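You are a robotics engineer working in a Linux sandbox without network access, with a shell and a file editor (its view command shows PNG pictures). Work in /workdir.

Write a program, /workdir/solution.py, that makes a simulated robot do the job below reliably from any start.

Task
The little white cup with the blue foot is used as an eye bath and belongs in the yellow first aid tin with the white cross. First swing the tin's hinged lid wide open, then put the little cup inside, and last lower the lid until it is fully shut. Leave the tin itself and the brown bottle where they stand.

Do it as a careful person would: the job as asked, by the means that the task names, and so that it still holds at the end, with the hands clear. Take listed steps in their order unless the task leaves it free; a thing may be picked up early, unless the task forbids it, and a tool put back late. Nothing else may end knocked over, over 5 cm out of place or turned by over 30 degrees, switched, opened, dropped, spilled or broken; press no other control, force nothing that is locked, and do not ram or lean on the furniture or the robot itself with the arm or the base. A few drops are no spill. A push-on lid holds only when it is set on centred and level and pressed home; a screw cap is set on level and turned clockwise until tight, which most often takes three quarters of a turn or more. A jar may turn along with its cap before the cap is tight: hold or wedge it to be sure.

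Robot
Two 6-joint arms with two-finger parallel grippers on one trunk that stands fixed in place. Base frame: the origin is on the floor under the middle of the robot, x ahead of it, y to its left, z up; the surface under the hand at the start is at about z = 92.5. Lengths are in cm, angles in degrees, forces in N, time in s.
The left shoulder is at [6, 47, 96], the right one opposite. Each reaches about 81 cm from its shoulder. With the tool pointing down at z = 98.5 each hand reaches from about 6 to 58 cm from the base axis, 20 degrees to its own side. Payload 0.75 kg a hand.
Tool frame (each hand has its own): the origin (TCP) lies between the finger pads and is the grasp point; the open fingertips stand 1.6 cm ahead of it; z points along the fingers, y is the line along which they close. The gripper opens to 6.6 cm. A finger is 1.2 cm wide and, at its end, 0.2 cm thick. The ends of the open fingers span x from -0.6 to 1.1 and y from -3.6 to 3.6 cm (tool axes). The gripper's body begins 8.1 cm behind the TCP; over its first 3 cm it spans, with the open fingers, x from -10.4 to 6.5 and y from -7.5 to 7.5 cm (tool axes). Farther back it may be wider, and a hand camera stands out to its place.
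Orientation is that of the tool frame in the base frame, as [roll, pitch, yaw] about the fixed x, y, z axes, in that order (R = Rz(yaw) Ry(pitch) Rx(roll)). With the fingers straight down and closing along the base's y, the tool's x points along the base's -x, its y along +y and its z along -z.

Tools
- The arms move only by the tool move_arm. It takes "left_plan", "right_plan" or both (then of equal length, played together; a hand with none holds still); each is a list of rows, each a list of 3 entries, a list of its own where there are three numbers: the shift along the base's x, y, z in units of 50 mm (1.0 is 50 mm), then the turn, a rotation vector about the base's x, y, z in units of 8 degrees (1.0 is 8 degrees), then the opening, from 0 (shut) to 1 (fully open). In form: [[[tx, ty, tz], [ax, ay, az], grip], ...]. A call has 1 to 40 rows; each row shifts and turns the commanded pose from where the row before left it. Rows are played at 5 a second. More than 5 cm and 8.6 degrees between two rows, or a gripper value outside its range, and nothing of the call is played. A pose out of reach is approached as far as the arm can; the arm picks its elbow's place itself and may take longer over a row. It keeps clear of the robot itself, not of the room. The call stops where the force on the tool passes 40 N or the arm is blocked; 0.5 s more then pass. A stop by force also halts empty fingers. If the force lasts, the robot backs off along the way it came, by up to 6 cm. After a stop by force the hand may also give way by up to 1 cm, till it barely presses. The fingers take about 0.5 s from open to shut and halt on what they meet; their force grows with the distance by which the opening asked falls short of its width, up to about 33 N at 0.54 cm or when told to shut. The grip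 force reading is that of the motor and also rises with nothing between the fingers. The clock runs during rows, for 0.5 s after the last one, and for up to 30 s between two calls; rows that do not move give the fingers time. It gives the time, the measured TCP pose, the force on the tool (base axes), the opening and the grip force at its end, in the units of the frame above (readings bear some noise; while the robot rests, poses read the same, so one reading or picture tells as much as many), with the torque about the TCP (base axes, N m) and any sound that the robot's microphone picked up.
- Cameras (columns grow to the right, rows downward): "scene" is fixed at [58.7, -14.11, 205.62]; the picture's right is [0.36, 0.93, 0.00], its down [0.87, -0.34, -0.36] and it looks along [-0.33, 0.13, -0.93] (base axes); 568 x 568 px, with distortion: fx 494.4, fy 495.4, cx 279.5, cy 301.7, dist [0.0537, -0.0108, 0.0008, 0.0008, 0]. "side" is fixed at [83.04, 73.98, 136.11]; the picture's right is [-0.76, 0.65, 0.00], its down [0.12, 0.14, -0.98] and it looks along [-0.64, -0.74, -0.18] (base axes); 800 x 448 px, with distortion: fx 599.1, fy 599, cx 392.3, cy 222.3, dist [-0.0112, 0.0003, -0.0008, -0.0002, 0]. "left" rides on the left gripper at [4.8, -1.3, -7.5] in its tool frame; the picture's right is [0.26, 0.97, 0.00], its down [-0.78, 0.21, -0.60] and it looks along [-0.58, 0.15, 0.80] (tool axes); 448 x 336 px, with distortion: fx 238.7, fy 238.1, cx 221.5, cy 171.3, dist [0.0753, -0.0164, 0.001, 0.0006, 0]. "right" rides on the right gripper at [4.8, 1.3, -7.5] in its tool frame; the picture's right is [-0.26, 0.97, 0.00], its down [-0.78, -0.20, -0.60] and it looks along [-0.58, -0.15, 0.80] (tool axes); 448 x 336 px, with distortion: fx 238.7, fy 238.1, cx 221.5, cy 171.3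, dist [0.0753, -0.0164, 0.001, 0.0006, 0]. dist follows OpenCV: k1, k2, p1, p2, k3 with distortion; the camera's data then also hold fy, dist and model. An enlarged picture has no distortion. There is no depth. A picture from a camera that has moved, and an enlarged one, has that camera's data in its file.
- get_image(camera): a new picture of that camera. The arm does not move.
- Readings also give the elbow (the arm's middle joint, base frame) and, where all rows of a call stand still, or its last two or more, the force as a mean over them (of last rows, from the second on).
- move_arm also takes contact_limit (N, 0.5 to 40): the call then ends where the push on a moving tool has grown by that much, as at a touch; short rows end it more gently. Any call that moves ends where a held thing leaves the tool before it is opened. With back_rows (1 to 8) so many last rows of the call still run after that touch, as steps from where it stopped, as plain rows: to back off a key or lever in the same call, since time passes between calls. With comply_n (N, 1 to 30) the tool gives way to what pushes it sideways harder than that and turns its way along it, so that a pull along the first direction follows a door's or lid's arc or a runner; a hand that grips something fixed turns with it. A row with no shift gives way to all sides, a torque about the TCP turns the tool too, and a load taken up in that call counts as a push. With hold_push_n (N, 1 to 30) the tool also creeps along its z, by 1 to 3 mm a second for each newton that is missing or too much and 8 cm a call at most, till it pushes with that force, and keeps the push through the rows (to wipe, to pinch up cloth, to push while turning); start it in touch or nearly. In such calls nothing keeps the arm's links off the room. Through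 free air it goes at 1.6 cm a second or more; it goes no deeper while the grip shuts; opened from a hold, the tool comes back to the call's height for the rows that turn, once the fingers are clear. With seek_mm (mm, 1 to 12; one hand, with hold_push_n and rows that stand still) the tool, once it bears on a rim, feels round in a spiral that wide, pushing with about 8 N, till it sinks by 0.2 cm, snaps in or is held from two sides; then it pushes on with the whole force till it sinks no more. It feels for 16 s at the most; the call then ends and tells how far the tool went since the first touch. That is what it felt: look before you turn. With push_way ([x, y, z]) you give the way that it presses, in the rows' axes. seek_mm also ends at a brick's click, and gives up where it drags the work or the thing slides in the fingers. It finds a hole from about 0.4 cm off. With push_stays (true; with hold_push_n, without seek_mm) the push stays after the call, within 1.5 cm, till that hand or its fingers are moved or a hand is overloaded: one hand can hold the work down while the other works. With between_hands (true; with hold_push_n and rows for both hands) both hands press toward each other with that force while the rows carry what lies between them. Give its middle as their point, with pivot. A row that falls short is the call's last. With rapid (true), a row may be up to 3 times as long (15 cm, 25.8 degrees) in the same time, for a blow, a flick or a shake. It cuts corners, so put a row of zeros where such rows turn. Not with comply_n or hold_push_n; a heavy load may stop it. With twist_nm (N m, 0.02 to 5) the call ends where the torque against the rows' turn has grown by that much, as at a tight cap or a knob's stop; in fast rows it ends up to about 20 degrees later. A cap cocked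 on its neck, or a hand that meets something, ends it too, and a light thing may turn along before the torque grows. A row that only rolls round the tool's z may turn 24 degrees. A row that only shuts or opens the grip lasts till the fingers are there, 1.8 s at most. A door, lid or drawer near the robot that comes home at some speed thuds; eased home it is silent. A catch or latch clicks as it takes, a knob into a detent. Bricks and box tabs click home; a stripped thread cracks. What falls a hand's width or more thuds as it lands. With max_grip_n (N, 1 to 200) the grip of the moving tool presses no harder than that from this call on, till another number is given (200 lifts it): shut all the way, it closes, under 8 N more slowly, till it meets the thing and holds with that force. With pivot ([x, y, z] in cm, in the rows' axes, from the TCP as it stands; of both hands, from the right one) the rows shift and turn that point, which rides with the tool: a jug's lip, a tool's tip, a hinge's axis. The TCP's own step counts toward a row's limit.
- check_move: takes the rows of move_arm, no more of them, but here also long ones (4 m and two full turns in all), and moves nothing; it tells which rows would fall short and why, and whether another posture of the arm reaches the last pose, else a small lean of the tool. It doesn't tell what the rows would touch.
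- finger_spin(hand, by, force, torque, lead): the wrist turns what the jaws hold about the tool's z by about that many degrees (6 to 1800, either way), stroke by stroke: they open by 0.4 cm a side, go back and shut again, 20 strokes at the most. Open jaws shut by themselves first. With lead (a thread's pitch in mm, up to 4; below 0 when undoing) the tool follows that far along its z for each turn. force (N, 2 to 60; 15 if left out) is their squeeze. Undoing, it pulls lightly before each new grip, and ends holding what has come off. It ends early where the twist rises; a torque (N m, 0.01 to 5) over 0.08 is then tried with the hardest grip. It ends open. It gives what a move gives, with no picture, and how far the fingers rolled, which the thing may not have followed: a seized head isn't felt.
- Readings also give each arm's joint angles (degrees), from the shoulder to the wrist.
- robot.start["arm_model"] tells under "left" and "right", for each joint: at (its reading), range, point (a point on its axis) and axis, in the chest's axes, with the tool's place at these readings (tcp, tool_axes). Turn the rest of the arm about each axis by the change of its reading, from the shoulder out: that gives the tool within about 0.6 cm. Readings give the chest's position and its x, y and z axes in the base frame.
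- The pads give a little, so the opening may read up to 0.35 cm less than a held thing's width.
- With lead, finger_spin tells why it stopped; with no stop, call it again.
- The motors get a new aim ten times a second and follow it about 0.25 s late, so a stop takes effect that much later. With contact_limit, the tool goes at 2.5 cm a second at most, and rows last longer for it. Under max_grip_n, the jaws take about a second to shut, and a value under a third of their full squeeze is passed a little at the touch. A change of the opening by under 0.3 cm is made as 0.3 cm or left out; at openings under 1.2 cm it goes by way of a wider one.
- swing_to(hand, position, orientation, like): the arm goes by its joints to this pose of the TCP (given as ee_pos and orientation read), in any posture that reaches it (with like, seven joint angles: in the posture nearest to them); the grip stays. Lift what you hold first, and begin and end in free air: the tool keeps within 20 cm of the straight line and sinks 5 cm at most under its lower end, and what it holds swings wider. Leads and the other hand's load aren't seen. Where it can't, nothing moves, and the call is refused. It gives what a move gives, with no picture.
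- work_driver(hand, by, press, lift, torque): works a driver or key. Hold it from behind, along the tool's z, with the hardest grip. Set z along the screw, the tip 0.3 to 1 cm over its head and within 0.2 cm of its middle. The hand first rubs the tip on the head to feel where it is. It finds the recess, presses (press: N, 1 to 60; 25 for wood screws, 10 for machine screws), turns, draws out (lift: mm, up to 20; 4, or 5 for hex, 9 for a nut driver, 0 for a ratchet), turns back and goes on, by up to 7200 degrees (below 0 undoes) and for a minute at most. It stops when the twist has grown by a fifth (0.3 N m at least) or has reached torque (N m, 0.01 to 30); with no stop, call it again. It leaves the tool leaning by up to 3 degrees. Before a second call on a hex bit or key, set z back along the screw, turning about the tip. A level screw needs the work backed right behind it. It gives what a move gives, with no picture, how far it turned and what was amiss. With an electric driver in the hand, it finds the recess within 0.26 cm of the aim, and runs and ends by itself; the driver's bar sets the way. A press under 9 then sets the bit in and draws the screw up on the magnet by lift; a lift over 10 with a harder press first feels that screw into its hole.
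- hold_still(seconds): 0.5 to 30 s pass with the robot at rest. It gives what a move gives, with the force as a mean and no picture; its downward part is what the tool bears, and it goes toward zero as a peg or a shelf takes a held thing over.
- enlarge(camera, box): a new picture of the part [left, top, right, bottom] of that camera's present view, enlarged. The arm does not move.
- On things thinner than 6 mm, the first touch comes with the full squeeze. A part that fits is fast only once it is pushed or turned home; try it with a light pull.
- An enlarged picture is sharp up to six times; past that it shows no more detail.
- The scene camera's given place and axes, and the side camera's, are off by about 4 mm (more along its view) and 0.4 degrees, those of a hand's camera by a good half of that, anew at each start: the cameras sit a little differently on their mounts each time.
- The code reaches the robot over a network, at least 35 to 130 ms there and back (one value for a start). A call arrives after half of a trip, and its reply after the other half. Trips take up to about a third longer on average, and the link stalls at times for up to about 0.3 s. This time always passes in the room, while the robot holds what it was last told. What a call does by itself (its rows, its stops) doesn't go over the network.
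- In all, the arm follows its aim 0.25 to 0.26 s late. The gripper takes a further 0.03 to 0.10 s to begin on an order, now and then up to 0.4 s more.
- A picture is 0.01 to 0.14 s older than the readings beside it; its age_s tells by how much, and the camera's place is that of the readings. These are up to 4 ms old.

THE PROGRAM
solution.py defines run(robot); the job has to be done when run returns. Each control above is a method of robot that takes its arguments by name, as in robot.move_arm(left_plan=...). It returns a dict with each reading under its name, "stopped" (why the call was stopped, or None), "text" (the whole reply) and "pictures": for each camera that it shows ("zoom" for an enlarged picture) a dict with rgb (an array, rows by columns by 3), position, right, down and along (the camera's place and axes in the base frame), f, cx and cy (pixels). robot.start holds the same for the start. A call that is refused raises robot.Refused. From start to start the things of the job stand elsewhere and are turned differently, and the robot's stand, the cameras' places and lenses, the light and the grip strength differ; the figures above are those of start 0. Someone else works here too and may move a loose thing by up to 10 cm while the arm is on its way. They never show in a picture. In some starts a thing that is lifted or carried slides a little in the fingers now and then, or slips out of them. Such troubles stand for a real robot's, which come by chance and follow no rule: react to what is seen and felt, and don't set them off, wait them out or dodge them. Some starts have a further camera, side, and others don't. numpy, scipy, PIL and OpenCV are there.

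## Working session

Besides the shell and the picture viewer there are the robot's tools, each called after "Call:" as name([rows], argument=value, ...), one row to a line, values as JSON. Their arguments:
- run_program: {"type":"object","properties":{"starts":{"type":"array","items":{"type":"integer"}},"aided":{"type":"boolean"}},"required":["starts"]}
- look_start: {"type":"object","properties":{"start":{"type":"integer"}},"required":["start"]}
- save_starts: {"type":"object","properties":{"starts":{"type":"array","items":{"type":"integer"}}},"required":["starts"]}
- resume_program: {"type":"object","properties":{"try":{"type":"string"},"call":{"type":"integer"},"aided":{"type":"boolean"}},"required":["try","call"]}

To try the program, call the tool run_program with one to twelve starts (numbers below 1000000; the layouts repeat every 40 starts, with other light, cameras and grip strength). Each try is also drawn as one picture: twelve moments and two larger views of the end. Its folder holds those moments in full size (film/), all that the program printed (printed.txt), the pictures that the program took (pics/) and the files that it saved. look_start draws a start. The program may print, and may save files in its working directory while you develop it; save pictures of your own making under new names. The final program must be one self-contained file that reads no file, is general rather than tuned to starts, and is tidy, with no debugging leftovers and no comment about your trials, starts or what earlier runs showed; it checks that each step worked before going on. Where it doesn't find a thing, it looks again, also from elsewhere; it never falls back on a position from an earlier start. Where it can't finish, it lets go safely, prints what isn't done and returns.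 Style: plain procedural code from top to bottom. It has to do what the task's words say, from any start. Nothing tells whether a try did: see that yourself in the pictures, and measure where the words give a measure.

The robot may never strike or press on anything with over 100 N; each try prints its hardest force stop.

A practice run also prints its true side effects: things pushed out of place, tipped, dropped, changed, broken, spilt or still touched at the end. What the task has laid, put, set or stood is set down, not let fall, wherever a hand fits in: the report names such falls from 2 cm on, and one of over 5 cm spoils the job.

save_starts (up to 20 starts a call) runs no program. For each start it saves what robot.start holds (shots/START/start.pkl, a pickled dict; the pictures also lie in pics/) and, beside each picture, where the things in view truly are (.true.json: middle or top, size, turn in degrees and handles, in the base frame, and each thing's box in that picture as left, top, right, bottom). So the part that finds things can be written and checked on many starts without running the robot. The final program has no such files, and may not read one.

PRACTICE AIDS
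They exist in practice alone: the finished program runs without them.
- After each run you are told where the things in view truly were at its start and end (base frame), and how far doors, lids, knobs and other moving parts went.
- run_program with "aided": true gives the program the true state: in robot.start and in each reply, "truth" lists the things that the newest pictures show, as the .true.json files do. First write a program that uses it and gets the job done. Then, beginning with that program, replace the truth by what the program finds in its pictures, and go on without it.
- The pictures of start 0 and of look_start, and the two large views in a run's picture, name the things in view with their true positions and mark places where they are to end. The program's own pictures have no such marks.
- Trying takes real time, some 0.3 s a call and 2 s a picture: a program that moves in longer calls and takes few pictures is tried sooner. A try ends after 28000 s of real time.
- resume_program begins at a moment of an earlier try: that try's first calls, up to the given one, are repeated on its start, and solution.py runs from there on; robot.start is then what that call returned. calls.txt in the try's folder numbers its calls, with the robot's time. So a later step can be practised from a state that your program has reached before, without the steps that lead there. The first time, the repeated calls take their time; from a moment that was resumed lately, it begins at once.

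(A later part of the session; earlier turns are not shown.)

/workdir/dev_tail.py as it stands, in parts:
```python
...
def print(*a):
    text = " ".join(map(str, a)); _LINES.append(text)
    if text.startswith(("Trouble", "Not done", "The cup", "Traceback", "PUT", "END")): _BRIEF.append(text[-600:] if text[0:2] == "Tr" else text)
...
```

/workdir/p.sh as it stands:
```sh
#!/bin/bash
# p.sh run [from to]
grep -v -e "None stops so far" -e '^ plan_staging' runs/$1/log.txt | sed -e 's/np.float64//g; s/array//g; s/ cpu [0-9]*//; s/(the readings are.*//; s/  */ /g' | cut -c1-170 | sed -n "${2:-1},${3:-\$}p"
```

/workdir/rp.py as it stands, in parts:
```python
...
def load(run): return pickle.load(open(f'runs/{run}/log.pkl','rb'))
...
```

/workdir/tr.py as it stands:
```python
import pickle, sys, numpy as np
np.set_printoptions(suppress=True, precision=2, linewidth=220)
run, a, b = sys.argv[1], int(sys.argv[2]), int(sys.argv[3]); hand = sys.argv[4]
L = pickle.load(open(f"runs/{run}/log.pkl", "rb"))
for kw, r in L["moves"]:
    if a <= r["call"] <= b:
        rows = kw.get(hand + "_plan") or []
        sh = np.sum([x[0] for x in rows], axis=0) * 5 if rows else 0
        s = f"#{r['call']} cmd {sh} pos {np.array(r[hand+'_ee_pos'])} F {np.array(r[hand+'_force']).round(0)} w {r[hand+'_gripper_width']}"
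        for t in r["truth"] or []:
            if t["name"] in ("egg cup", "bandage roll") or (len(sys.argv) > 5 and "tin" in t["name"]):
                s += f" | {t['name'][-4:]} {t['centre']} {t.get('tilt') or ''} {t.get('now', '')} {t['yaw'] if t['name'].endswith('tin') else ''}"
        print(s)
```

```bash
cd /workdir && export OMP_NUM_THREADS=1; grep -n "40 N" runs/019_start42/log.txt | cut -c1-60; ./p.sh 019_start42 | grep -n "40 N" | head -1; ./p.sh 019_start42 52 100 | cut -c1-150; grep -h -i -o "sound[^/]*" runs/019_*/log.txt | sort | uniq -c | head; grep -h NOTE runs/019_*/log.txt | grep -v "stops so far" | cut -c1-160 | head -30
```

```text
89:    NOTE 227.5 stopped in row 1 (right hand): the force o
90:creep RAISED the right arm was stopped (stopped in row 1 
91:set_cup_down RAISED the right arm was stopped (stopped in
92:Trouble: the right arm was stopped (stopped in row 1 (rig
84: NOTE 227.5 stopped in row 1 (right hand): the force on the tool passed its limit at 40 N 
 FIT 11 cup [ 1.34 0.74 0.36 -0.47 0.97 0.02] share 1.00 63/63 0/0 sd [1. 1.3 2.3 0.5 0.5 0.3] #119
 creep t=166.2 #122 +3 off 0.09 at [ 35.18 -13.31 98.07] hpr(-36,48,160)
 TRUE egg cup (34.5, -15.1, 95.3, 3) #123
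 set_gap t=167.8 #123 +1 0.54
 TRUE egg cup (34.6, -14.9, 100.2, 3) #126
 creep t=170.3 #126 +3 off 0.27 at [ 35.18 -13.31 103.07] hpr(-36,48,160)
 TRUE egg cup (34.6, -14.9, 100.3, 3) #127
 FIT 12 grip [-1.36 -0.6 0.14 -0.1 -0.16] share 1.00 42/42 0/0 sd [4. 2.5 0.1 0.1 0.3] #127
 creep t=173.1 #128 +1 off 0.05 at [ 35.32 -13.03 103.95] hpr(-36,48,161)
pick_cup t=173.1 #128 +30 
 plan_lowering t=173.1 #128 +0 cost 1.7 [ 1.97 -89.35 5.7 0.86 0.15 7.77 -0.32 -0.56] foot [ 39.64 14.14 100.25]
 TRUE egg cup (32.7, 0.5, 121.0, 44) #129
 TRUE egg cup (33.7, 6.7, 120.9, 12) #130
 TRUE egg cup (34.4, 6.8, 118.9, 12) #131
 TRUE egg cup (33.8, 6.4, 120.2, 14) #132
 travel t=192.5 #132 +4 right off 0.11 at [ 31.64 5.12 122.33] hpr(78,36,164)
 FIT 13 grip [ 0.01 -0.78 -0.13 0.05 -0.06] share 1.00 41/41 0/0 sd [4.2 2.6 0.1 0.1 0.3] #133
 FIT 14 tin [ 0.55 1.25 -1.48 0.06 0.24 -0.36 97.86] share 1.00 87/87 0/0 sd [0.8 1. 0.7 0.7 0.4 0.5 0.9] #133
 TRUE egg cup (35.6, 8.7, 117.4, 14) #136
 TRUE egg cup (38.2, 11.9, 113.6, 14) #139
 creep t=199.9 #140 +7 off 0.21 at [ 36.93 11.48 114.86] hpr(78,36,164)
 FIT 15 grip [-0.05 -0.12 0.01 -0. -0.01] share 1.00 40/40 0/0 sd [0.5 0.5 0. 0. 0. ] #141
 FIT 16 tin [ 0.91 2.27 -1.45 -0.44 0.72 -0.5 98.13] share 0.96 49/50 0/0 sd [0.8 1.1 0.8 0.7 0.4 0.4 1. ] #141
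 plan_lowering t=199.9 #141 +0 cost 1.4 [ 0.61 -88.72 5.05 1.3 0.16 9.06 -0.17 -0.35] foot [ 39.64 14.14 100.24]
 creep t=209.0 #145 +4 off 0.65 at [ 37.12 11.74 113.76] hpr(79,36,165)
 TRUE egg cup (39.1, 14.0, 109.0, 12) #149
 TRUE egg cup (39.1, 14.3, 105.9, 8) #155
 FIT 17 grip [ 0.01 -0.08 -0.01 -0.01 -0. ] share 0.93 35/40 0/0 sd [0.5 0.5 0. 0. 0. ] #156
 FIT 18 tin [ 0.98 1.95 -1.81 -0.25 0.7 -0.44 98.15] share 0.96 24/25 0/0 sd [1.1 1.1 0.6 0.5 0.4 0.5 1. ] #156
 creep t=219.8 #158 +2 off 0.18 at [ 37.25 12.84 106.9 ] hpr(78,44,162)
 FIT 19 grip [-0.01 -0.04 0.01 0. -0. ] share 1.00 40/40 0/0 sd [0.5 0.5 0. 0. 0. ] #159
 FIT 20 tin [ 0.96 1.69 -1.88 -0.3 0.65 -0.36 98.15] share 1.00 19/19 22/22 sd [1.1 1. 0.7 0.5 0.5 0.5 1. ] #159
 NOTE 227.5 stopped in row 1 (right hand): the force on the tool passed its limit at 40 N 
creep RAISED the right arm was stopped (stopped in row 1 (right hand): the force on the tool passed its limit at 40 N 
set_cup_down RAISED the right arm was stopped (stopped in row 1 (right hand): the force on the tool passed its limit at 40 N 
Trouble: the right arm was stopped (stopped in row 1 (right hand): the force on the tool passed its limit at 40 N 
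 TRUE egg cup (38.0, 12.2, 107.0, 8) #170
 TRUE egg cup (36.5, 9.5, 109.6, 7) #172
 TRUE egg cup (35.5, 7.2, 113.2, 8) #174
 creep t=235.7 #175 +8 off 0.15 at [ 32.84 4.41 117.28] hpr(78,44,162)
 plan_lowering t=235.7 #175 +0 cost 2.7 [ 1.54 -90.43 7.87 1.09 0.32 19.89 0.23 0.07] foot [ 39.64 14.14 100.5 ]
 TRUE first aid tin lid (98.4,) #176
 TRUE egg cup (35.8, 4.8, 121.5, 28) #176
 TRUE egg cup (35.7, 4.6, 121.3, 28) #177
 travel t=245.4 #177 +2 right off 0.09 at [ 33.19 2.92 123.01] hpr(79,23,168)
 FIT 21 grip [0. 0.05 0.01 0.01 0. ] share 1.00 41/41 0/0 sd [0.5 0.5 0. 0. 0. ] #178
 FIT 22 tin [ 1.81 1.52 -1.87 0.15 0.67 0.14 98.25] share 1.00 72/72 0/0 sd [1.2 1.2 0.9 0.9 0.4 0.8 0.9] #178
 TRUE egg cup (36.6, 7.1, 118.5, 27) #181
 TRUE egg cup (38.5, 10.8, 114.8, 27) #184
    NOTE 227.5 stopped in row 1 (right hand): the force on the tool passed its limit at 40 N (the readings are from after the stop); the commanded pose is now t
    NOTE 141.7 stopped in row 8 (right hand): the held thing left the tool; the commanded pose is now the measured one stopped in row 8 (right hand): the held t
    NOTE 420.2 stopped in row 1 (right hand): the held thing left the tool; the commanded pose is now the measured one stopped in row 1 (right hand): the held t
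    NOTE 485.6 stopped in row 1 (right hand): the held thing left the tool; the commanded pose is now the measured one stopped in row 1 (right hand): the held t
```

```bash
cd /workdir && export OMP_NUM_THREADS=1; python tr.py 019_start42 154 169 right x | cut -c1-260 | sed 's/| roll[^|]*//g'; python - <<'EOF'
import pickle,numpy as np
np.set_printoptions(suppress=True,precision=1)
L=pickle.load(open('runs/019_start42/log.pkl','rb'))
for kw,r in L['moves']:
    if 156<=r['call']<=168: print(r['call'],r['time'],np.round(np.sum([x[1] for x in kw['right_plan']],axis=0)*8,1),r['right_orientation'],r['right_joint angles'],r['right_wrist_torque'])
EOF
ls runs/019_start42/ runs/019_start42/film; grep -h -i -E "thud|heard|sound|click" runs/019_*/log.txt runs/019_*/calls.txt | cut -c1-200 | head
```

```text
#154 cmd [-0.13  0.24 -1.13] pos [ 36.81  13.14 108.89] F [4. 6. 8.] w 0.54 |  lid [33.8, 20.0, 112.0]  98.3  |  cup [39.1, 14.3, 106.6] 9   |  tin [39.2, 14.8, 99.5]   46.0 
#155 cmd [ 0.15  0.03 -0.44] pos [ 36.8   13.14 108.16] F [-10. -16.  -5.] w 0.54 |  lid [33.8, 20.0, 112.0]  98.3  |  cup [39.1, 14.3, 105.9] 8   |  tin [39.2, 14.8, 99.5]   46.0 
#157 cmd [ 0.12  0.13 -0.92] pos [ 36.98  13.24 107.15] F [-17. -28. -11.] w 0.54 |  lid [33.8, 20.0, 112.0]  98.3  |  cup [39.3, 14.3, 104.9] 8   |  tin [39.2, 14.8, 99.5]   46.0 
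#158 cmd [ 0.06  0.16 -0.82] pos [ 37.17  13.3  106.35] F [-14. -24.  -8.] w 0.54 |  lid [33.8, 20.0, 112.0]  98.3  |  cup [39.5, 14.3, 104.0] 7   |  tin [39.2, 14.8, 99.5]   46.0 
#160 cmd [-0.26  0.05  0.05] pos [ 36.99  13.38 106.33] F [-16. -28. -11.] w 0.54 |  lid [33.8, 20.0, 112.0]  98.3  |  cup [39.3, 14.4, 104.0] 7   |  tin [39.2, 14.8, 99.5]   46.0 
#161 cmd [-0.07 -0.   -0.4 ] pos [ 37.01  13.43 105.94] F [8. 9. 8.] w 0.54 |  lid [33.8, 20.0, 112.0]  98.3  |  cup [39.3, 14.5, 103.6] 7   |  tin [39.2, 14.8, 99.5]   46.0 
#162 cmd [-0.09 -0.03 -0.47] pos [ 36.95  13.62 104.39] F [17. 26. 12.] w 0.54 |  lid [33.8, 20.0, 112.0]  98.3  |  cup [39.2, 14.6, 102.0] 6   |  tin [39.2, 14.8, 99.5]   46.0 
#163 cmd [-0.03 -0.22  1.08] pos [ 36.89  13.49 104.46] F [ 2.  3. -5.] w 0.54 |  lid [33.8, 20.0, 112.0]  98.3  |  cup [39.2, 14.5, 102.1] 6   |  tin [39.2, 14.8, 99.5]   46.0 
#164 cmd [ 0.03 -0.09  1.01] pos [ 36.9   13.4  104.88] F [ -4.  -6. -10.] w 0.54 |  lid [33.8, 20.0, 112.0]  98.3  |  cup [39.2, 14.4, 102.5] 6   |  tin [39.2, 14.8, 99.5]   46.0 
#165 cmd [0.02 0.   0.59] pos [ 36.9   13.43 105.31] F [14. 22.  4.] w 0.54 |  lid [33.8, 20.0, 112.0]  98.3  |  cup [39.2, 14.4, 102.9] 6   |  tin [39.2, 14.8, 99.5]   46.0 
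#166 cmd [ 0.02 -0.03  0.16] pos [ 36.84  13.49 105.56] F [15. 26.  5.] w 0.54 |  lid [33.8, 20.0, 112.0]  98.3  |  cup [39.2, 14.5, 103.2] 7   |  tin [39.2, 14.8, 99.5]   46.0 
#167 cmd [ 0.09 -0.06 -0.55] pos [ 36.85  13.5  105.22] F [3. 6. 3.] w 0.54 |  lid [33.8, 20.0, 112.0]  98.3  |  cup [39.2, 14.5, 102.9] 7   |  tin [39.2, 14.8, 99.5]   46.0 
#168 cmd [-0.62 -1.22  1.65] pos [ 36.44  12.67 105.16] F [18. 31.  6.] w 0.54 |  lid [33.8, 20.0, 112.0]  98.3  |  cup [38.7, 13.7, 102.8] 6   |  tin [39.2, 14.8, 99.5]   46.0 
#169 cmd [-0.21 -0.39  1.71] pos [ 36.23  12.27 106.36] F [ 5.  7. -6.] w 0.54 |  lid [33.8, 20.0, 112.0]  98.4  |  cup [38.5, 13.3, 104.0] 6   |  tin [39.2, 14.8, 99.5]   46.0 
157 219.0 [-0.8  0.1 -0.1] [159.7, -42.3, 106.4] [58.9, 43.1, 0.0, 33.0, 15.4, 60.3, 138.1] [0.32, -0.03, -0.05]
158 219.8 [-0.8  0.2 -0.3] [160.6, -41.6, 105.3] [58.9, 44.1, 0.0, 32.4, 14.9, 60.7, 138.8] [0.0, 0.06, 0.03]
160 221.2 [0.1 0.1 0.3] [160.8, -41.4, 105.3] [59.1, 44.3, 0.0, 32.0, 14.8, 61.1, 139.0] [0.28, -0.2, -0.09]
161 222.1 [ 0.1 -0.   0.2] [160.9, -41.3, 105.2] [59.1, 44.3, 0.0, 32.6, 14.9, 60.6, 138.8] [-0.46, 0.16, 0.05]
162 223.0 [ 0.  -0.1  0.2] [161.5, -41.0, 105.2] [59.1, 44.2, 0.0, 35.6, 15.5, 58.5, 137.8] [-0.34, 0.05, 0.09]
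163 223.8 [ 0.4 -0.4 -0.2] [161.5, -40.7, 105.2] [59.1, 43.9, 0.0, 35.8, 15.3, 58.6, 137.8] [0.34, -0.13, -0.06]
164 224.6 [ 0.7 -0.4 -0.2] [161.1, -40.7, 105.4] [59.2, 43.8, 0.0, 35.3, 15.0, 59.1, 138.0] [0.32, -0.09, -0.06]
165 225.6 [ 0.6 -0.1 -0.1] [161.1, -41.1, 105.0] [59.2, 43.7, 0.0, 34.8, 14.9, 59.3, 138.6] [-0.36, 0.31, 0.13]
166 226.4 [ 0.2 -0.2  0.3] [160.5, -41.4, 105.9] [59.2, 43.5, 0.0, 34.8, 15.2, 59.0, 137.9] [-0.45, 0.14, 0.07]
167 227.5 [-0.4  0.2 -0.2] [160.7, -41.5, 105.5] [59.2, 43.2, 0.0, 36.3, 15.4, 57.9, 137.9] [-0.31, 0.04, 0.01]
168 229.7 [0. 0. 0.] [161.9, -40.7, 104.8] [59.1, 40.8, 0.0, 40.1, 15.6, 57.7, 137.6] [-0.08, -0.05, -0.04]
runs/019_start42/:
calls.txt
film
film.png
fit01_find.jpg
fit02_tin.jpg
fit03_tin.jpg
fit04_tin.jpg
fit05_tin.jpg
fit06_tin.jpg
fit07_find.jpg
fit08_find.jpg
fit09_cup.jpg
fit10_cup.jpg
fit11_cup.jpg
fit12_grip.jpg
fit13_grip.jpg
fit14_tin.jpg
fit15_grip.jpg
fit16_tin.jpg
fit17_grip.jpg
fit18_tin.jpg
fit19_grip.jpg
fit20_tin.jpg
fit21_grip.jpg
fit22_tin.jpg
fit23_grip.jpg
fit24_tin.jpg
fit25_grip.jpg
fit26_tin.jpg
fit27_grip.jpg
fit28_tin.jpg
fit29_find.jpg
fit30_tin.jpg
fit31_tin.jpg
fit32_find.jpg
fit33_tin.jpg
log.pkl
log.txt
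pics
printed.txt
solution.py

runs/019_start42/film:
00_0s.png
01_23s.png
02_44s.png
03_61s.png
04_83s.png
05_100s.png
06_160s.png
07_198s.png
08_245s.png
09_289s.png
10_351s.png
11_401s.png
```

```bash
cd /workdir && export OMP_NUM_THREADS=1; ./p.sh 019_start65 | grep -v "TRUE egg" | sed -n 30,75p | cut -c1-170; echo; ./p.sh 019_start69 | tail -62 | head -40 | cut -c1-150
```

```text
open_lid t=68.8 #76 +68 
 TRUE first aid tin lid (97.5,) #77
 travel t=76.7 #78 +2 left off 0.24 at [ 30.04 47.02 115.87] hpr(-162,90,-162)
 FIT 7 find [ 40.07 1.77 64.63 -17.93 0.01 0. -0. ] share 0.84 202/241 sd [0.2 0.2 0.3 1.6 0.1 0.1 0.1] #79
 plan_look t=76.7 #79 +0 cost 0.0 left [ 42.85 21.41 112.68] hpr(-105,45,-0)
 travel t=85.2 #81 +2 left off 0.21 at [ 42.85 21.41 112.68] hpr(-105,45,-0)
 FIT 8 tin [-3.85 1.52 0.33 -0.45 -1.55 -0.23 99.12] share 0.93 103/115 83/85 0/0 sd [0.5 0.4 0.4 0.3 0.2 0.3 2.2] #82
survey t=85.2 #83 +4 tin [40.07 1.77 64.63] lid 99.1 cup [ 71.26 -41.37 -0.66 0. ] inside False bottle [ 48.43 -15.09] spots 37
 plan_carrying t=85.2 #83 +0 cost 17.4 right w0.6 p44 s13 spin 60 seats 3 [46.39 -1.23 99.9 ]
 travel t=124.5 #85 +2 left off 0.21 at [ 30.04 47.02 115.87] hpr(-162,90,-162)
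 travel t=131.3 #87 +2 right off 0.30 at [ 62.71 -46.22 102.95] hpr(47,44,-18)
pick_cup RAISED the cup isn't where it was seen t=131.3 #88 
Trouble: the cup isn't where it was seen
 creep t=133.8 #89 +1 off 0.09 at [ 62.76 -46.4 102.72] hpr(47,43,-18)
 travel t=140.7 #91 +2 right off 0.15 at [ 30.06 -47.04 115.82] hpr(-161,90,-162)
 FIT 9 find [39.99 1.72 64.21 97.06 0. 0.01 0. ] share 0.91 162/178 sd [0.2 0.2 0.3 0.5 0.1 0.1 0.1] #92
survey t=140.7 #93 +2 tin [39.99 1.72 64.21] lid 97.1 cup [ 69.68 -37.51 0.32 0. ] inside False bottle [ 48.43 -15.09] spots 36
plan_carrying RAISED no arm can safely reach the cup and the tin t=140.7 #93 [('right', (59.30454107734102), ([ 0.18, 21.04, 2.99, 168.46, 14. , -0.34, 1. , 7.82, 0.16, -
 [ 0.08, 0.97, -0.21],
 [ 0.33, -0.22, -0.92]]), 0.6)], (24.202640086430588), (33.71560033935715)), (26.54338654423)]
pick_cup RAISED no arm can safely reach the cup and the tin t=140.7 #93 
Trouble: no arm can safely reach the cup and the tin
 FIT 10 find [39.99 1.73 64.22 97.07 0. 0.01 0. ] share 0.92 164/178 sd [0.2 0.2 0.3 0.5 0.1 0.1 0.1] #94
survey t=140.7 #95 +0 tin [39.99 1.73 64.22] lid 97.1 cup [ 35.5 -17.84 2.09 0. ] inside False bottle [ 48.43 -15.09] spots 36
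 plan_carrying t=140.7 #95 +0 cost 6.4 left w4.7 p145 s-0 spin 140 seats 1 [48. 16. 92.45]
 travel t=221.3 #100 +5 left off 1.19 at [ 26.09 -17.59 102.64] hpr(-38,35,-180)
 FIT 11 cup [-0.67 1.4 0.49 -0.1 -1.27 0.28] share 0.54 22/46 13/18 sd [1.1 1.1 2.2 0.6 0.8 0.6] #101
 creep t=227.3 #108 +7 off 0.14 at [ 32.72 -15.67 98.91] hpr(-38,35,-180)
 FIT 12 cup [-1.79 2.44 1.52 -0.82 -1.06 0.65] share 0.81 63/84 20/20 sd [0.8 0.7 1.9 0.5 0.5 0.2] #109
 creep t=231.5 #114 +5 off 0.19 at [ 34.98 -17.44 96.9 ] hpr(-38,35,-180)
 FIT 13 cup [-2.16 2.51 1.61 -0.85 -1.02 0.61] share 0.79 77/101 13/13 sd [0.5 0.6 1.8 0.4 0.4 0.1] #115
 creep t=234.8 #119 +4 off 0.53 at [ 34.98 -17.44 96.9 ] hpr(-38,35,-180)
 set_gap t=236.3 #120 +1 4.27
 creep t=239.5 #124 +4 off 0.25 at [ 34.98 -17.44 101.9 ] hpr(-38,35,-180)
 FIT 14 grip [-1.76 -0.18 -0.14 -0.08 -0.54] share 0.83 59/75 13/13 sd [0.5 1. 0. 0. 0. ] #125
creep RAISED the left arm doesn't get where it should t=241.7 #126 
pick_cup RAISED the left arm doesn't get where it should t=241.7 #126 
Trouble: the left arm doesn't get where it should
 creep t=245.3 #129 +3 off 0.14 at [ 26. -16.5 102.44] hpr(-37,37,-178)
 plan_lowering t=245.3 #129 +0 cost 0.9 [ 0.99 95.39 -2.61 0.02 0.1 -0.07 -0.01 -0. ] foot [48. 16. 92.64]
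 travel t=268.4 #132 +3 left off 0.14 at [ 48.03 16.33 105.07] hpr(-84,39,-180)
 FIT 15 grip [ 0.1 0.03 -0. 0.01 0.01] share 0.85 63/76 13/13 sd [0.3 0.4 0. 0. 0. ] #140
 creep t=275.6 #142 +2 off 0.12 at [48.03 16.34 98. ] hpr(-85,39,-180)
 FIT 16 grip [0.1 0.03 0.01 0.02 0.01] share 0.83 59/76 12/12 sd [0.4 0.4 0. 0. 0. ] #143
 heights [97.67 97.45 97.26 97.04 96.74 96.48 96.27 96.08 95.73 95.54 95.41 95.39 95.38 95.37 95.35]
PUT left w4.7 p145 s-0 c0.9 cup z 95.2 tilt 2 off [ 9.1 14.4] roll tilts [None, None, None] -> cup z 95.1 tilt 0 off [ 9. 14.4] roll tilts [None, None, None]

 TRUE egg cup (45.6, 16.6, 112.2, 10) #240
 travel t=383.5 #240 +2 left off 0.24 at [ 46. 18.27 115.03] hpr(-46,42,-7)
 FIT 26 grip [0.62 0.31 0.08 0.03 0.01] share 0.78 49/65 23/27 sd [0.7 0.5 0.1 0. 0.1] #241
 FIT 27 tin [ -3.65 1.44 3.35 1. -0.67 0.14 100. ] share 0.92 65/69 35/40 0/0 sd [0.4 0.5 0.5 0.3 0.3 0.3 1. ] #241
 TRUE egg cup (47.7, 13.7, 112.2, 10) #244
 TRUE egg cup (50.0, 10.8, 112.3, 10) #246
 TRUE egg cup (52.1, 8.1, 112.2, 9) #248
 TRUE egg cup (54.3, 5.1, 112.3, 10) #250
 creep t=392.6 #251 +10 off 0.12 at [ 55.15 5.75 115.67] hpr(-46,42,-7)
 FIT 28 grip [ 0.95 -1. -0.03 -0. -0.02] share 0.85 51/65 27/27 sd [0.7 0.4 0. 0. 0. ] #252
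 FIT 29 tin [-3.59 1.16 2.68 0.81 -0.48 0.03 99.72] share 0.59 23/40 0/0 0/0 sd [1. 0.8 1. 0.3 0.5 0.5 0.9] #252
 plan_lowering t=392.6 #252 +0 cost 1.3 [ 0.52 -41.97 -2.47 2.25 0.29 -9.04 -0.35 0.19] foot [ 55.07 3.57 100.31]
 TRUE egg cup (55.3, 3.7, 109.1, 9) #253
 TRUE egg cup (55.5, 4.0, 106.2, 5) #261
 FIT 30 grip [ 0.01 -0.21 0.02 0.01 0.01] share 0.90 58/66 28/28 sd [0.4 0.3 0. 0. 0. ] #262
 FIT 31 tin [-2.94 0.67 1.6 0.57 -1.01 0.23 99.98] share 0.80 38/40 0/0 14/26 sd [0.5 0.6 0.7 0.3 0.4 0.2 1. ] #262
 creep t=409.7 #267 +5 off 0.06 at [ 55.94 5.34 107.73] hpr(-49,49,-10)
 FIT 32 grip [ 0.7 -0.06 -0.07 -0.02 -0.06] share 0.84 56/65 21/26 sd [0.8 0.4 0. 0. 0. ] #268
 FIT 33 tin [ -2.87 0.67 1.64 0.57 -0.99 0.24 100. ] share 0.82 32/39 0/0 0/0 sd [0.5 0.7 0.8 0.4 0.4 0.3 1. ] #268
 creep t=423.8 #285 +17 off 0.83 at [ 55.95 5.31 106.27] hpr(-49,50,-10)
 TRUE egg cup (55.7, 3.7, 102.5, 2) #286
PUT left w0.6 p45 s3 c1.3 cup z 103.9 tilt 2 off [0.1 0.4] roll tilts [None, None, None] -> cup z 102.5 tilt 2 off [0.3 0.5] roll tilts [None, None, N
 set_gap t=425.3 #286 +1 1.5
 creep t=433.8 #296 +10 off 0.25 at [ 55.33 5.79 112.2 ] hpr(-48,45,-9)
 creep t=436.0 #297 +1 off 0.34 at [ 53.52 7.19 112.95] hpr(-48,45,-9)
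set_cup_down t=436.0 #297 +55 
 travel t=443.6 #299 +2 left off 0.49 at [ 30.02 47.06 115.81] hpr(180,90,180)
 set_gap t=445.4 #300 +1 6.58
 FIT 34 find [ 59.88 8.64 496.64 100.76 -0.01 -0. -0. ] share 0.95 150/158 sd [0.2 0.2 0.2 0.3 0.1 0.1 0.1] #301
 inside 0.984375
survey t=445.4 #302 +3 tin [ 59.88 8.64 496.64] lid 100.0 cup None inside True bottle [61.72 -9.92] spots 56
 plan_shutting t=445.4 #302 +0 cost 1.8 ('right', (1.7666635243030724), ([ 10. , 72.16, 5.94, 168.43, 35.22]))
 travel t=457.3 #304 +2 right off 0.18 at [ 56.99 -12.46 117.4 ] hpr(72,6,168)
 FIT 35 tin [ 0.63 -1.26 1.13 -0.28 0.1 -0.67 99.81] share 0.74 100/140 sd [0.4 0.4 0.3 0.3 0.2 0.2 0.9] #305
 set_gap t=459.9 #306 +1 0.0
 creep t=461.5 #308 +2 off 0.08 at [ 60.05 -12.2 116.35] hpr(72,6,168)
 FIT 36 tin [ 0.8 -1.1 1.12 -0.24 0.14 -0.56 99.82] share 0.71 75/105 sd [0.3 0.3 0.3 0.2 0.2 0.2 0.8] #309
 TRUE first aid tin lid (96.5,) #319
 TRUE first aid tin lid (90.4,) #320
 TRUE first aid tin lid (68.5,) #323
```

```bash
cd /workdir && export OMP_NUM_THREADS=1; python tr.py 019_start69 266 287 left x | cut -c1-260 | sed 's/| roll[^|]*//g'; python - <<'EOF'
import pickle,numpy as np
np.set_printoptions(suppress=True,precision=1)
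L=pickle.load(open('runs/019_start69/log.pkl','rb'))
for kw,r in L['moves']:
    if 266<=r['call']<=286: print(r['call'],r['time'],np.round(np.sum([x[1] for x in kw['left_plan']],axis=0)*8,1),r['left_orientation'],r['left_joint angles'],r['left_wrist_torque'])
EOF
python tr.py 019_start65 124 130 left | cut -c1-120; python - <<'EOF'
import pickle,numpy as np
np.set_printoptions(suppress=True,precision=1)
L=pickle.load(open('runs/019_start65/log.pkl','rb'))
for kw,r in L['moves']:
    if 124<=r['call']<=130: print(r['call'],r['time'],np.round(np.sum([x[1] for x in kw['left_plan']],axis=0)*8,1),r['left_orientation'],r['left_joint angles'],r['text'].split('\n')[-1][:200])
EOF
```

```text
#266 cmd [-0.01  0.02 -0.19] pos [ 56.36   4.89 107.33] F [-25.  20. -12.] w 0.4 |  lid [65.8, 2.9, 112.0]  100.0  |  cup [55.4, 3.5, 104.3] 2   |  tin [60.2, 8.2, 99.5]   -133.0 
#267 cmd [ 0.06 -0.01  0.24] pos [ 56.41   4.87 107.54] F [-12.  11.  -4.] w 0.4 |  lid [65.8, 2.9, 112.0]  100.0  |  cup [55.5, 3.5, 104.5] 2   |  tin [60.2, 8.2, 99.5]   -133.0 
#269 cmd [-0.05  0.04 -0.01] pos [ 56.45   4.82 107.56] F [-6.  5. -2.] w 0.4 |  lid [65.8, 2.9, 112.0]  100.0  |  cup [55.6, 3.4, 104.5] 3   |  tin [60.2, 8.2, 99.5]   -133.0 
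#270 cmd [-0.09  0.09 -0.03] pos [ 56.29   4.92 107.47] F [-16.  13.  -8.] w 0.4 |  lid [65.8, 2.9, 112.0]  100.0  |  cup [55.3, 3.5, 104.4] 2   |  tin [60.2, 8.2, 99.5]   -133.0 
#271 cmd [ 0.1  -0.03 -0.4 ] pos [ 56.38   4.87 107.41] F [ 6. -5.  8.] w 0.4 |  lid [65.8, 2.9, 112.0]  100.0  |  cup [55.4, 3.5, 104.4] 2   |  tin [60.2, 8.2, 99.5]   -133.0 
#272 cmd [ 0.01  0.02 -0.34] pos [ 56.43   4.82 106.65] F [11. -9.  8.] w 0.4 |  lid [65.8, 2.9, 112.0]  100.0  |  cup [55.5, 3.4, 103.6] 2   |  tin [60.2, 8.2, 99.5]   -133.0 
#273 cmd [-0.04  0.07  0.42] pos [ 56.38   4.88 106.77] F [-21.  18. -12.] w 0.4 |  lid [65.8, 2.9, 112.0]  100.0  |  cup [55.4, 3.5, 103.7] 1   |  tin [60.2, 8.2, 99.5]   -133.0 
#274 cmd [0.01 0.01 0.3 ] pos [ 56.44   4.9  106.81] F [-1.  2. -0.] w 0.4 |  lid [65.8, 2.9, 112.0]  100.0  |  cup [55.5, 3.5, 103.8] 2   |  tin [60.2, 8.2, 99.5]   -133.0 
#275 cmd [-0.05 -0.01  0.26] pos [ 56.54   4.83 106.48] F [ 19. -15.  10.] w 0.4 |  lid [65.8, 2.9, 112.0]  100.0  |  cup [55.6, 3.4, 103.4] 2   |  tin [60.2, 8.2, 99.5]   -133.0 
#276 cmd [-0.15  0.06  0.59] pos [ 56.38   4.82 106.79] F [-12.   9. -10.] w 0.4 |  lid [65.8, 2.9, 112.0]  100.0  |  cup [55.4, 3.5, 103.8] 2   |  tin [60.2, 8.2, 99.5]   -133.0 
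#277 cmd [ 0.03  0.06 -0.19] pos [ 56.36   4.8  106.87] F [-0. -1. -2.] w 0.4 |  lid [65.8, 2.9, 112.0]  100.0  |  cup [55.4, 3.4, 103.8] 2   |  tin [60.2, 8.2, 99.5]   -133.0 
#278 cmd [ 0.05  0.08 -0.27] pos [ 56.46   4.79 106.04] F [ 25. -20.  10.] w 0.4 |  lid [65.8, 2.9, 112.0]  100.0  |  cup [55.5, 3.4, 103.0] 1   |  tin [60.2, 8.2, 99.5]   -133.0 
#279 cmd [-0.05  0.09  0.56] pos [ 56.46   4.83 106.12] F [ 26. -20.   8.] w 0.4 |  lid [65.8, 2.9, 112.0]  100.0  |  cup [55.5, 3.5, 103.1] 1   |  tin [60.2, 8.2, 99.5]   -133.0 
#280 cmd [-0.05  0.05  0.48] pos [ 56.36   4.95 106.69] F [ -6.   4. -10.] w 0.4 |  lid [65.8, 2.9, 112.0]  100.0  |  cup [55.4, 3.6, 103.6] 2   |  tin [60.2, 8.2, 99.5]   -133.0 
#281 cmd [ 0.08 -0.08 -0.55] pos [ 56.43   4.88 106.71] F [ 24. -19.  11.] w 0.4 |  lid [65.8, 2.9, 112.0]  100.0  |  cup [55.5, 3.5, 103.7] 2   |  tin [60.2, 8.2, 99.5]   -133.0 
#282 cmd [ 0.01 -0.01 -0.57] pos [ 56.51   4.85 105.56] F [ 29. -24.  10.] w 0.4 |  lid [65.8, 2.9, 112.0]  100.0  |  cup [55.6, 3.5, 102.5] 1   |  tin [60.2, 8.2, 99.5]   -133.0 
#283 cmd [-0.07  0.02  0.58] pos [ 56.32   4.87 106.45] F [ -9.   7. -10.] w 0.4 |  lid [65.8, 2.9, 112.0]  100.0  |  cup [55.4, 3.5, 103.4] 2   |  tin [60.2, 8.2, 99.5]   -133.0 
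#284 cmd [ 0.12 -0.   -0.31] pos [ 56.32   4.91 107.2 ] F [-18.  13. -10.] w 0.4 |  lid [65.8, 2.9, 112.0]  100.0  |  cup [55.4, 3.5, 104.2] 2   |  tin [60.2, 8.2, 99.5]   -133.0 
#285 cmd [ 0.12 -0.04 -1.06] pos [ 56.37   4.91 106.95] F [10. -8.  8.] w 0.4 |  lid [65.8, 2.9, 112.0]  100.0  |  cup [55.5, 3.5, 103.9] 2   |  tin [60.2, 8.2, 99.5]   -133.0 
#286 cmd [0. 0. 0.] pos [ 56.39   4.91 106.54] F [ 13. -10.   8.] w 1.5 |  lid [65.8, 2.9, 112.0]  100.0  |  cup [55.7, 3.7, 102.5] 2   |  tin [60.2, 8.2, 99.5]   -133.0 
#287 cmd [-0.03 -0.    0.99] pos [ 56.23   5.04 108.04] F [-24.  18. -12.] w 1.5 |  lid [65.8, 2.9, 112.0]  100.0  |  cup [55.7, 3.7, 102.5] 2   |  tin [60.2, 8.2, 99.5]   -133.0 
266 408.9 [ 0.4  0.3 -0. ] [-174.9, 38.5, 140.5] [38.1, 42.2, 0.0, 31.0, 6.5, 68.5, -3.6] [-0.17, -0.29, 0.0]
267 409.7 [-0.2 -0.5 -0. ] [-175.1, 38.8, 140.3] [38.1, 42.3, 0.0, 30.4, 6.3, 68.7, -3.6] [0.25, 0.17, -0.03]
269 410.9 [0.2 0.4 0. ] [-175.1, 39.0, 140.4] [38.1, 42.3, 0.0, 30.5, 6.3, 68.5, -3.6] [-0.17, -0.33, 0.02]
270 411.7 [ 0.4  0.5 -0.1] [-175.1, 38.1, 140.3] [38.1, 42.8, 0.0, 29.3, 6.3, 70.0, -3.4] [-0.08, -0.27, 0.03]
271 412.5 [-0.1 -0.   0.1] [-175.0, 38.3, 140.4] [38.1, 42.8, 0.0, 29.6, 6.3, 69.6, -3.4] [0.34, 0.24, -0.03]
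272 413.3 [0.1 0.1 0. ] [-174.8, 37.9, 140.6] [38.1, 42.8, 0.0, 30.9, 6.4, 68.6, -3.4] [0.32, 0.23, 0.03]
273 414.1 [-0.  -0.3 -0.1] [-175.0, 37.7, 140.5] [38.1, 42.8, 0.0, 30.6, 6.3, 69.1, -3.4] [-0.29, -0.26, 0.01]
274 414.9 [-0.3 -0.4 -0.1] [-175.2, 37.9, 140.4] [38.1, 42.8, 0.0, 30.6, 6.1, 69.0, -3.4] [0.03, 0.14, -0.02]
275 415.7 [-0.3 -0.1 -0.1] [-175.2, 38.0, 140.5] [38.1, 42.8, 0.0, 31.3, 6.1, 68.1, -3.4] [0.32, 0.24, -0.01]
276 416.5 [-0.2 -0.1 -0.2] [-175.1, 37.8, 140.3] [38.1, 42.8, 0.0, 30.6, 6.3, 69.0, -3.6] [-0.11, -0.3, 0.11]
277 417.3 [-0.1 -0.1  0.1] [-175.1, 37.9, 140.1] [38.1, 42.8, 0.0, 30.5, 6.4, 69.1, -3.8] [0.16, 0.03, 0.04]
278 418.1 [-0.1 -0.   0.3] [-175.0, 37.5, 140.3] [38.1, 42.8, 0.0, 32.1, 6.4, 67.9, -3.7] [0.24, 0.31, -0.12]
279 419.0 [-0.3 -0.4  0.1] [-175.1, 37.7, 140.4] [38.1, 42.4, 0.0, 32.6, 6.3, 67.5, -3.6] [0.16, 0.24, -0.06]
280 419.8 [-0.2 -0.2 -0. ] [-175.2, 37.8, 140.4] [38.1, 42.1, 0.0, 32.2, 6.2, 68.2, -3.5] [-0.17, -0.29, 0.03]
281 420.6 [-0.   0.1 -0.1] [-175.1, 38.3, 140.5] [38.1, 42.1, 0.0, 32.3, 6.2, 67.6, -3.5] [0.31, 0.21, 0.0]
282 421.4 [ 0.3  0.4 -0.1] [-175.0, 37.8, 140.6] [38.1, 41.8, 0.0, 35.0, 6.3, 65.8, -3.6] [0.33, 0.22, 0.01]
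283 422.1 [ 0.1 -0.  -0.2] [-175.0, 38.0, 140.2] [38.1, 41.8, 0.0, 33.3, 6.5, 67.2, -3.9] [-0.09, -0.33, 0.1]
284 422.9 [0.2 0.1 0.2] [-175.0, 38.5, 140.5] [38.1, 41.8, 0.0, 31.9, 6.4, 68.1, -3.5] [-0.27, -0.22, -0.01]
285 423.8 [ 0.5  0.5 -0.1] [-175.0, 38.4, 140.4] [38.1, 41.8, 0.0, 32.5, 6.4, 67.6, -3.7] [0.19, 0.3, -0.02]
286 425.3 [0. 0. 0.] [-175.1, 38.1, 140.4] [38.1, 41.8, 0.0, 33.2, 6.4, 67.3, -3.7] [0.21, 0.35, -0.02]
#124 cmd [-0.16 -0.24 -1.41] pos [ 34.33 -18.33 102.94] F [-2. 10.  0.] w 4.27 |  cup [35.5, -17.9, 100.8] 1   | roll [4
#126 cmd [-2.29  0.24  0.08] pos [ 31.97 -18.48  99.92] F [  8. -36.   2.] w 4.27 |  cup [33.2, -17.9, 97.7] 3   | roll 
#127 cmd [-2.19  0.35  1.11] pos [ 29.78 -18.21 101.21] F [  7. -32.   1.] w 4.27 |  cup [31.0, -17.6, 99.0] 2   | roll 
#128 cmd [-2.19  0.43  0.93] pos [ 27.83 -17.76 102.28] F [  6. -32.   2.] w 4.27 |  cup [29.0, -17.2, 100.0] 3   | roll
#129 cmd [-2.43  0.33  0.97] pos [ 25.39 -17.32 103.31] F [  4. -32.   2.] w 4.27 |  cup [26.5, -16.8, 101.0] 3   | roll
#130 cmd [11.98 25.   20.96] pos [ 37.69   7.1  125.97] F [ 12. -16.  18.] w 4.27 |  cup [38.3, 6.3, 125.6] 97   | roll 
124 239.5 [ 1.   0.3 -0.5] [-174.7, -55.6, -43.8] [74.7, 54.5, 0.0, 24.7, -36.6, 57.2, -138.6] chest axes: [[1.0, 0.0, 0.0], [0.0, 1.0, 0.0], [0.0, 0.0, 1.0]]
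126 241.7 [ 0.  0. -0.] [-172.2, -53.2, -46.0] [76.9, 53.0, 0.0, 32.3, -39.3, 55.8, -134.2] chest axes: [[1.0, 0.0, 0.0], [0.0, 1.0, 0.0], [0.0, 0.0, 1.0]]
127 243.8 [0. 0. 0.] [-172.5, -53.8, -46.0] [79.0, 49.3, 0.0, 37.1, -41.3, 55.8, -131.3] chest axes: [[1.0, 0.0, 0.0], [0.0, 1.0, 0.0], [0.0, 0.0, 1.0]]
128 244.6 [0.6 0.3 0.2] [-172.0, -53.4, -46.3] [80.9, 46.8, 0.0, 39.6, -42.2, 57.4, -129.9] chest axes: [[1.0, 0.0, 0.0], [0.0, 1.0, 0.0], [0.0, 0.0, 1.0]]
129 245.3 [0.1 0.2 0.1] [-172.3, -53.0, -46.1] [83.2, 44.3, 0.0, 42.1, -42.9, 59.2, -128.0] chest axes: [[1.0, 0.0, 0.0], [0.0, 1.0, 0.0], [0.0, 0.0, 1.0]]
130 261.0 [-106.7  127.    78.5] [-166.3, 44.2, 139.8] [48.4, 10.0, 0.0, 49.1, 8.1, 75.8, 3.9] chest axes: [[1.0, 0.0, 0.0], [0.0, 1.0, 0.0], [0.0, 0.0, 1.0]]
```

```bash
cd /workdir && export OMP_NUM_THREADS=1; cat mkworlds.py t_find.py ed.py; cat t_carry.py; cat dev.py | head -40
```

```text
from calib import *
import calib
calib.SHOW = lambda *a: None
W = {}
for s in range(40):
    st = pickle.load(open(f'shots/{s}/start.pkl', 'rb')); T = dev.truth(s)
    view = make_view(st['pictures']['scene']); hide_robot(view, st)
    tin = np.r_[T['tin'][:2], T['yaw']]; cup = np.r_[T['cup'][:2], 0, 0]
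    bottle = None if T['bottle'] is None else np.array(T['bottle'][:2])
    things = tin_parts(tin, 0) + ([] if bottle is None else bottle_parts(bottle)) + cup_parts(*cup_frame(cup))
    cl, fs = counter_maps(view, things)
    W[s] = {"tin": tin, "cup": cup, "bottle": bottle, "clutter": cl, "free spots": fs, "depth": 0.0, "cam": view['place'], "side": 'side' in st['pictures']}
    print(s, tin.round(0), cup[:2], bottle, len(fs), view['place'].round(0), W[s]['side'])
pickle.dump(W, open('worlds.pkl', 'wb'))
from calib import *
W={}
for s in range(60):
    d=pickle.load(open(f'shots/{s}/start.pkl','rb'));t=dev.truth(s)
    v=make_view(d['pictures']['scene']);hide_robot(v,d)
    tin=find_tin(v,0);cup=find_cup(v);b=find_bottle(v)
    bare=bare_counter(v,tin_parts(tin,0)+(cup_parts(*cup_frame(cup)) if cup is not None else [])+(bottle_parts(b) if b is not None else []))
    W[s]=dict(tin=np.r_[t['tin'][:2],t['yaw']],cup=np.r_[t['cup'][:2],0,0],bottle=b,bare=bare)
pickle.dump(W,open('worlds.pkl','wb'))
def sub(path, old, new, count=1):
    path = path if "/" in path or path.endswith(".py") else [p for p in __import__("glob").glob("/workdir/parts/*.py") if p.split("/")[-1].startswith(path)][0]
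    s = open(path).read(); assert s.count(old) >= 1, (path, old); open(path, "w").write(s.replace(old, new, count))
def func(part, name, new):
    """replace a whole top-level function"""
    import glob, re
    path = [p for p in glob.glob("/workdir/parts/*.py") if p.split("/")[-1].startswith(part)][0]
    s = open(path).read(); i = s.index(f"def {name}(")
    m = re.search(r"\n\n\n(?=\S)", s[i:]); j = i + m.start() if m else len(s.rstrip("\n"))
    if new.strip(): s = s[:i] + new.strip("\n") + s[j:]
    else: s = s[:i] + s[j + 3:]
    open(path, "w").write(s)
from t_plan import *
import calib
def describe(room,h,g,seats):
    l,_,seat,path=plan_lowering(room,h,as_table(g),np.zeros((1,1)),seats);n=calib.DBG[-1][2]
    P,A=hand_path(*path,g); z=g[1][:,2]; pit=np.degrees(np.arctan2(-z[2],z[0])); sl=np.degrees(np.arcsin(-g[1][2,1]))
    return f"{h[0]} {'bowl' if g[2]>1 else 'rim '} p{pit:4.0f} s{sl:3.0f} seat {int(n[2])} nod {n[4]:3.0f} {n[5]:3.0f} gap {n[6]:.1f} hpr {hpr(A[-1],room['tin'][2])} l={l:.1f} "+margins(dict(room,cup=None),h,P,A,room['lid'],finger_balls(g[2]+LEAVING_PLAY))
if __name__=='__main__':
  for s in map(int,sys.argv[1:]):
    t0=time.time();calib.DBG.clear();room=world(s,97.)
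    o=f"{s:2d} {W[s]['tin'].round(0)} "
    try:
        h,g,spin,seats=plan_carrying(room);c=calib.DBG[-1]; t=time.time()-t0
        if len(seats)==1:
            r=calib.DBG[-2]; o+=f"RELAY {h[0]}{g[2]} {r[3]:.1f} (direct {min(r[4],99):.0f}) "+describe(room,*r[2],tin_seats(room))
        else: o+=describe(room,h,g,seats)
        o+=f" c={c:.1f} {t:.0f}s"
    except Unfinished as e: o+=f"FAIL {calib.DBG[-1]}"
    print(o,flush=True)
import json,cv2,numpy as np,pickle
def loadpic(png):
    p=json.load(open(png[:-4]+'.json'))
    for k in('position','right','down','along'):p[k]=np.array(p[k])
    p['rgb']=cv2.imread(png)[:,:,::-1].copy()
    return p
def project(p,X):
    d=np.asarray(X,float)-p['position']; z=d@p['along']
    x=d@p['right']/z;y=d@p['down']/z
    if 'dist' in p:
        k1,k2,p1,p2,k3=p['dist'];r=x*x+y*y;s=1+k1*r+k2*r*r
        x,y=x*s+2*p1*x*y+p2*(r+2*x*x),y*s+p1*(r+2*y*y)+2*p2*x*y
    return np.stack([p['cx']+p['f']*x,p['cy']+p.get('fy',p['f'])*y],-1)
def drawbox(im,p,o,R,lo,hi,col,s=1):
    C=np.array([[a,b,c] for a in(lo[0],hi[0]) for b in(lo[1],hi[1]) for c in(lo[2],hi[2])])
    U=(project(p,C@R.T+o)+0.5)*s-0.5
    for i in range(8):
        for b in(1,2,4):
            if not i&b: cv2.line(im,tuple((U[i]*16).astype(int)),tuple((U[i|b]*16).astype(int)),col,1,cv2.LINE_AA,4)
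def Rz(a):
    a=np.radians(a);return np.array([[np.cos(a),-np.sin(a),0],[np.sin(a),np.cos(a),0],[0,0,1]])
def truth(s):
    t={x['name']:x for x in json.load(open(f'shots/{s}/pics/000_scene.true.json'))['things']}
    lid=t['first aid tin lid'];ax=lid['axis']
    h=np.array(lid['handles'][0])-lid['pivot']
    a=np.degrees(np.arctan2(h[1],h[0]));y=t['first aid tin']['yaw']-90
    y=y+180*round((a-y)/180)
    return dict(tin=np.array(t['first aid tin']['centre'][:2]+[92.5]),yaw=(a+y)/2,cup=np.array(t['egg cup']['centre']),bottle=t.get('medicine bottle',{}).get('centre'),all=t)
```

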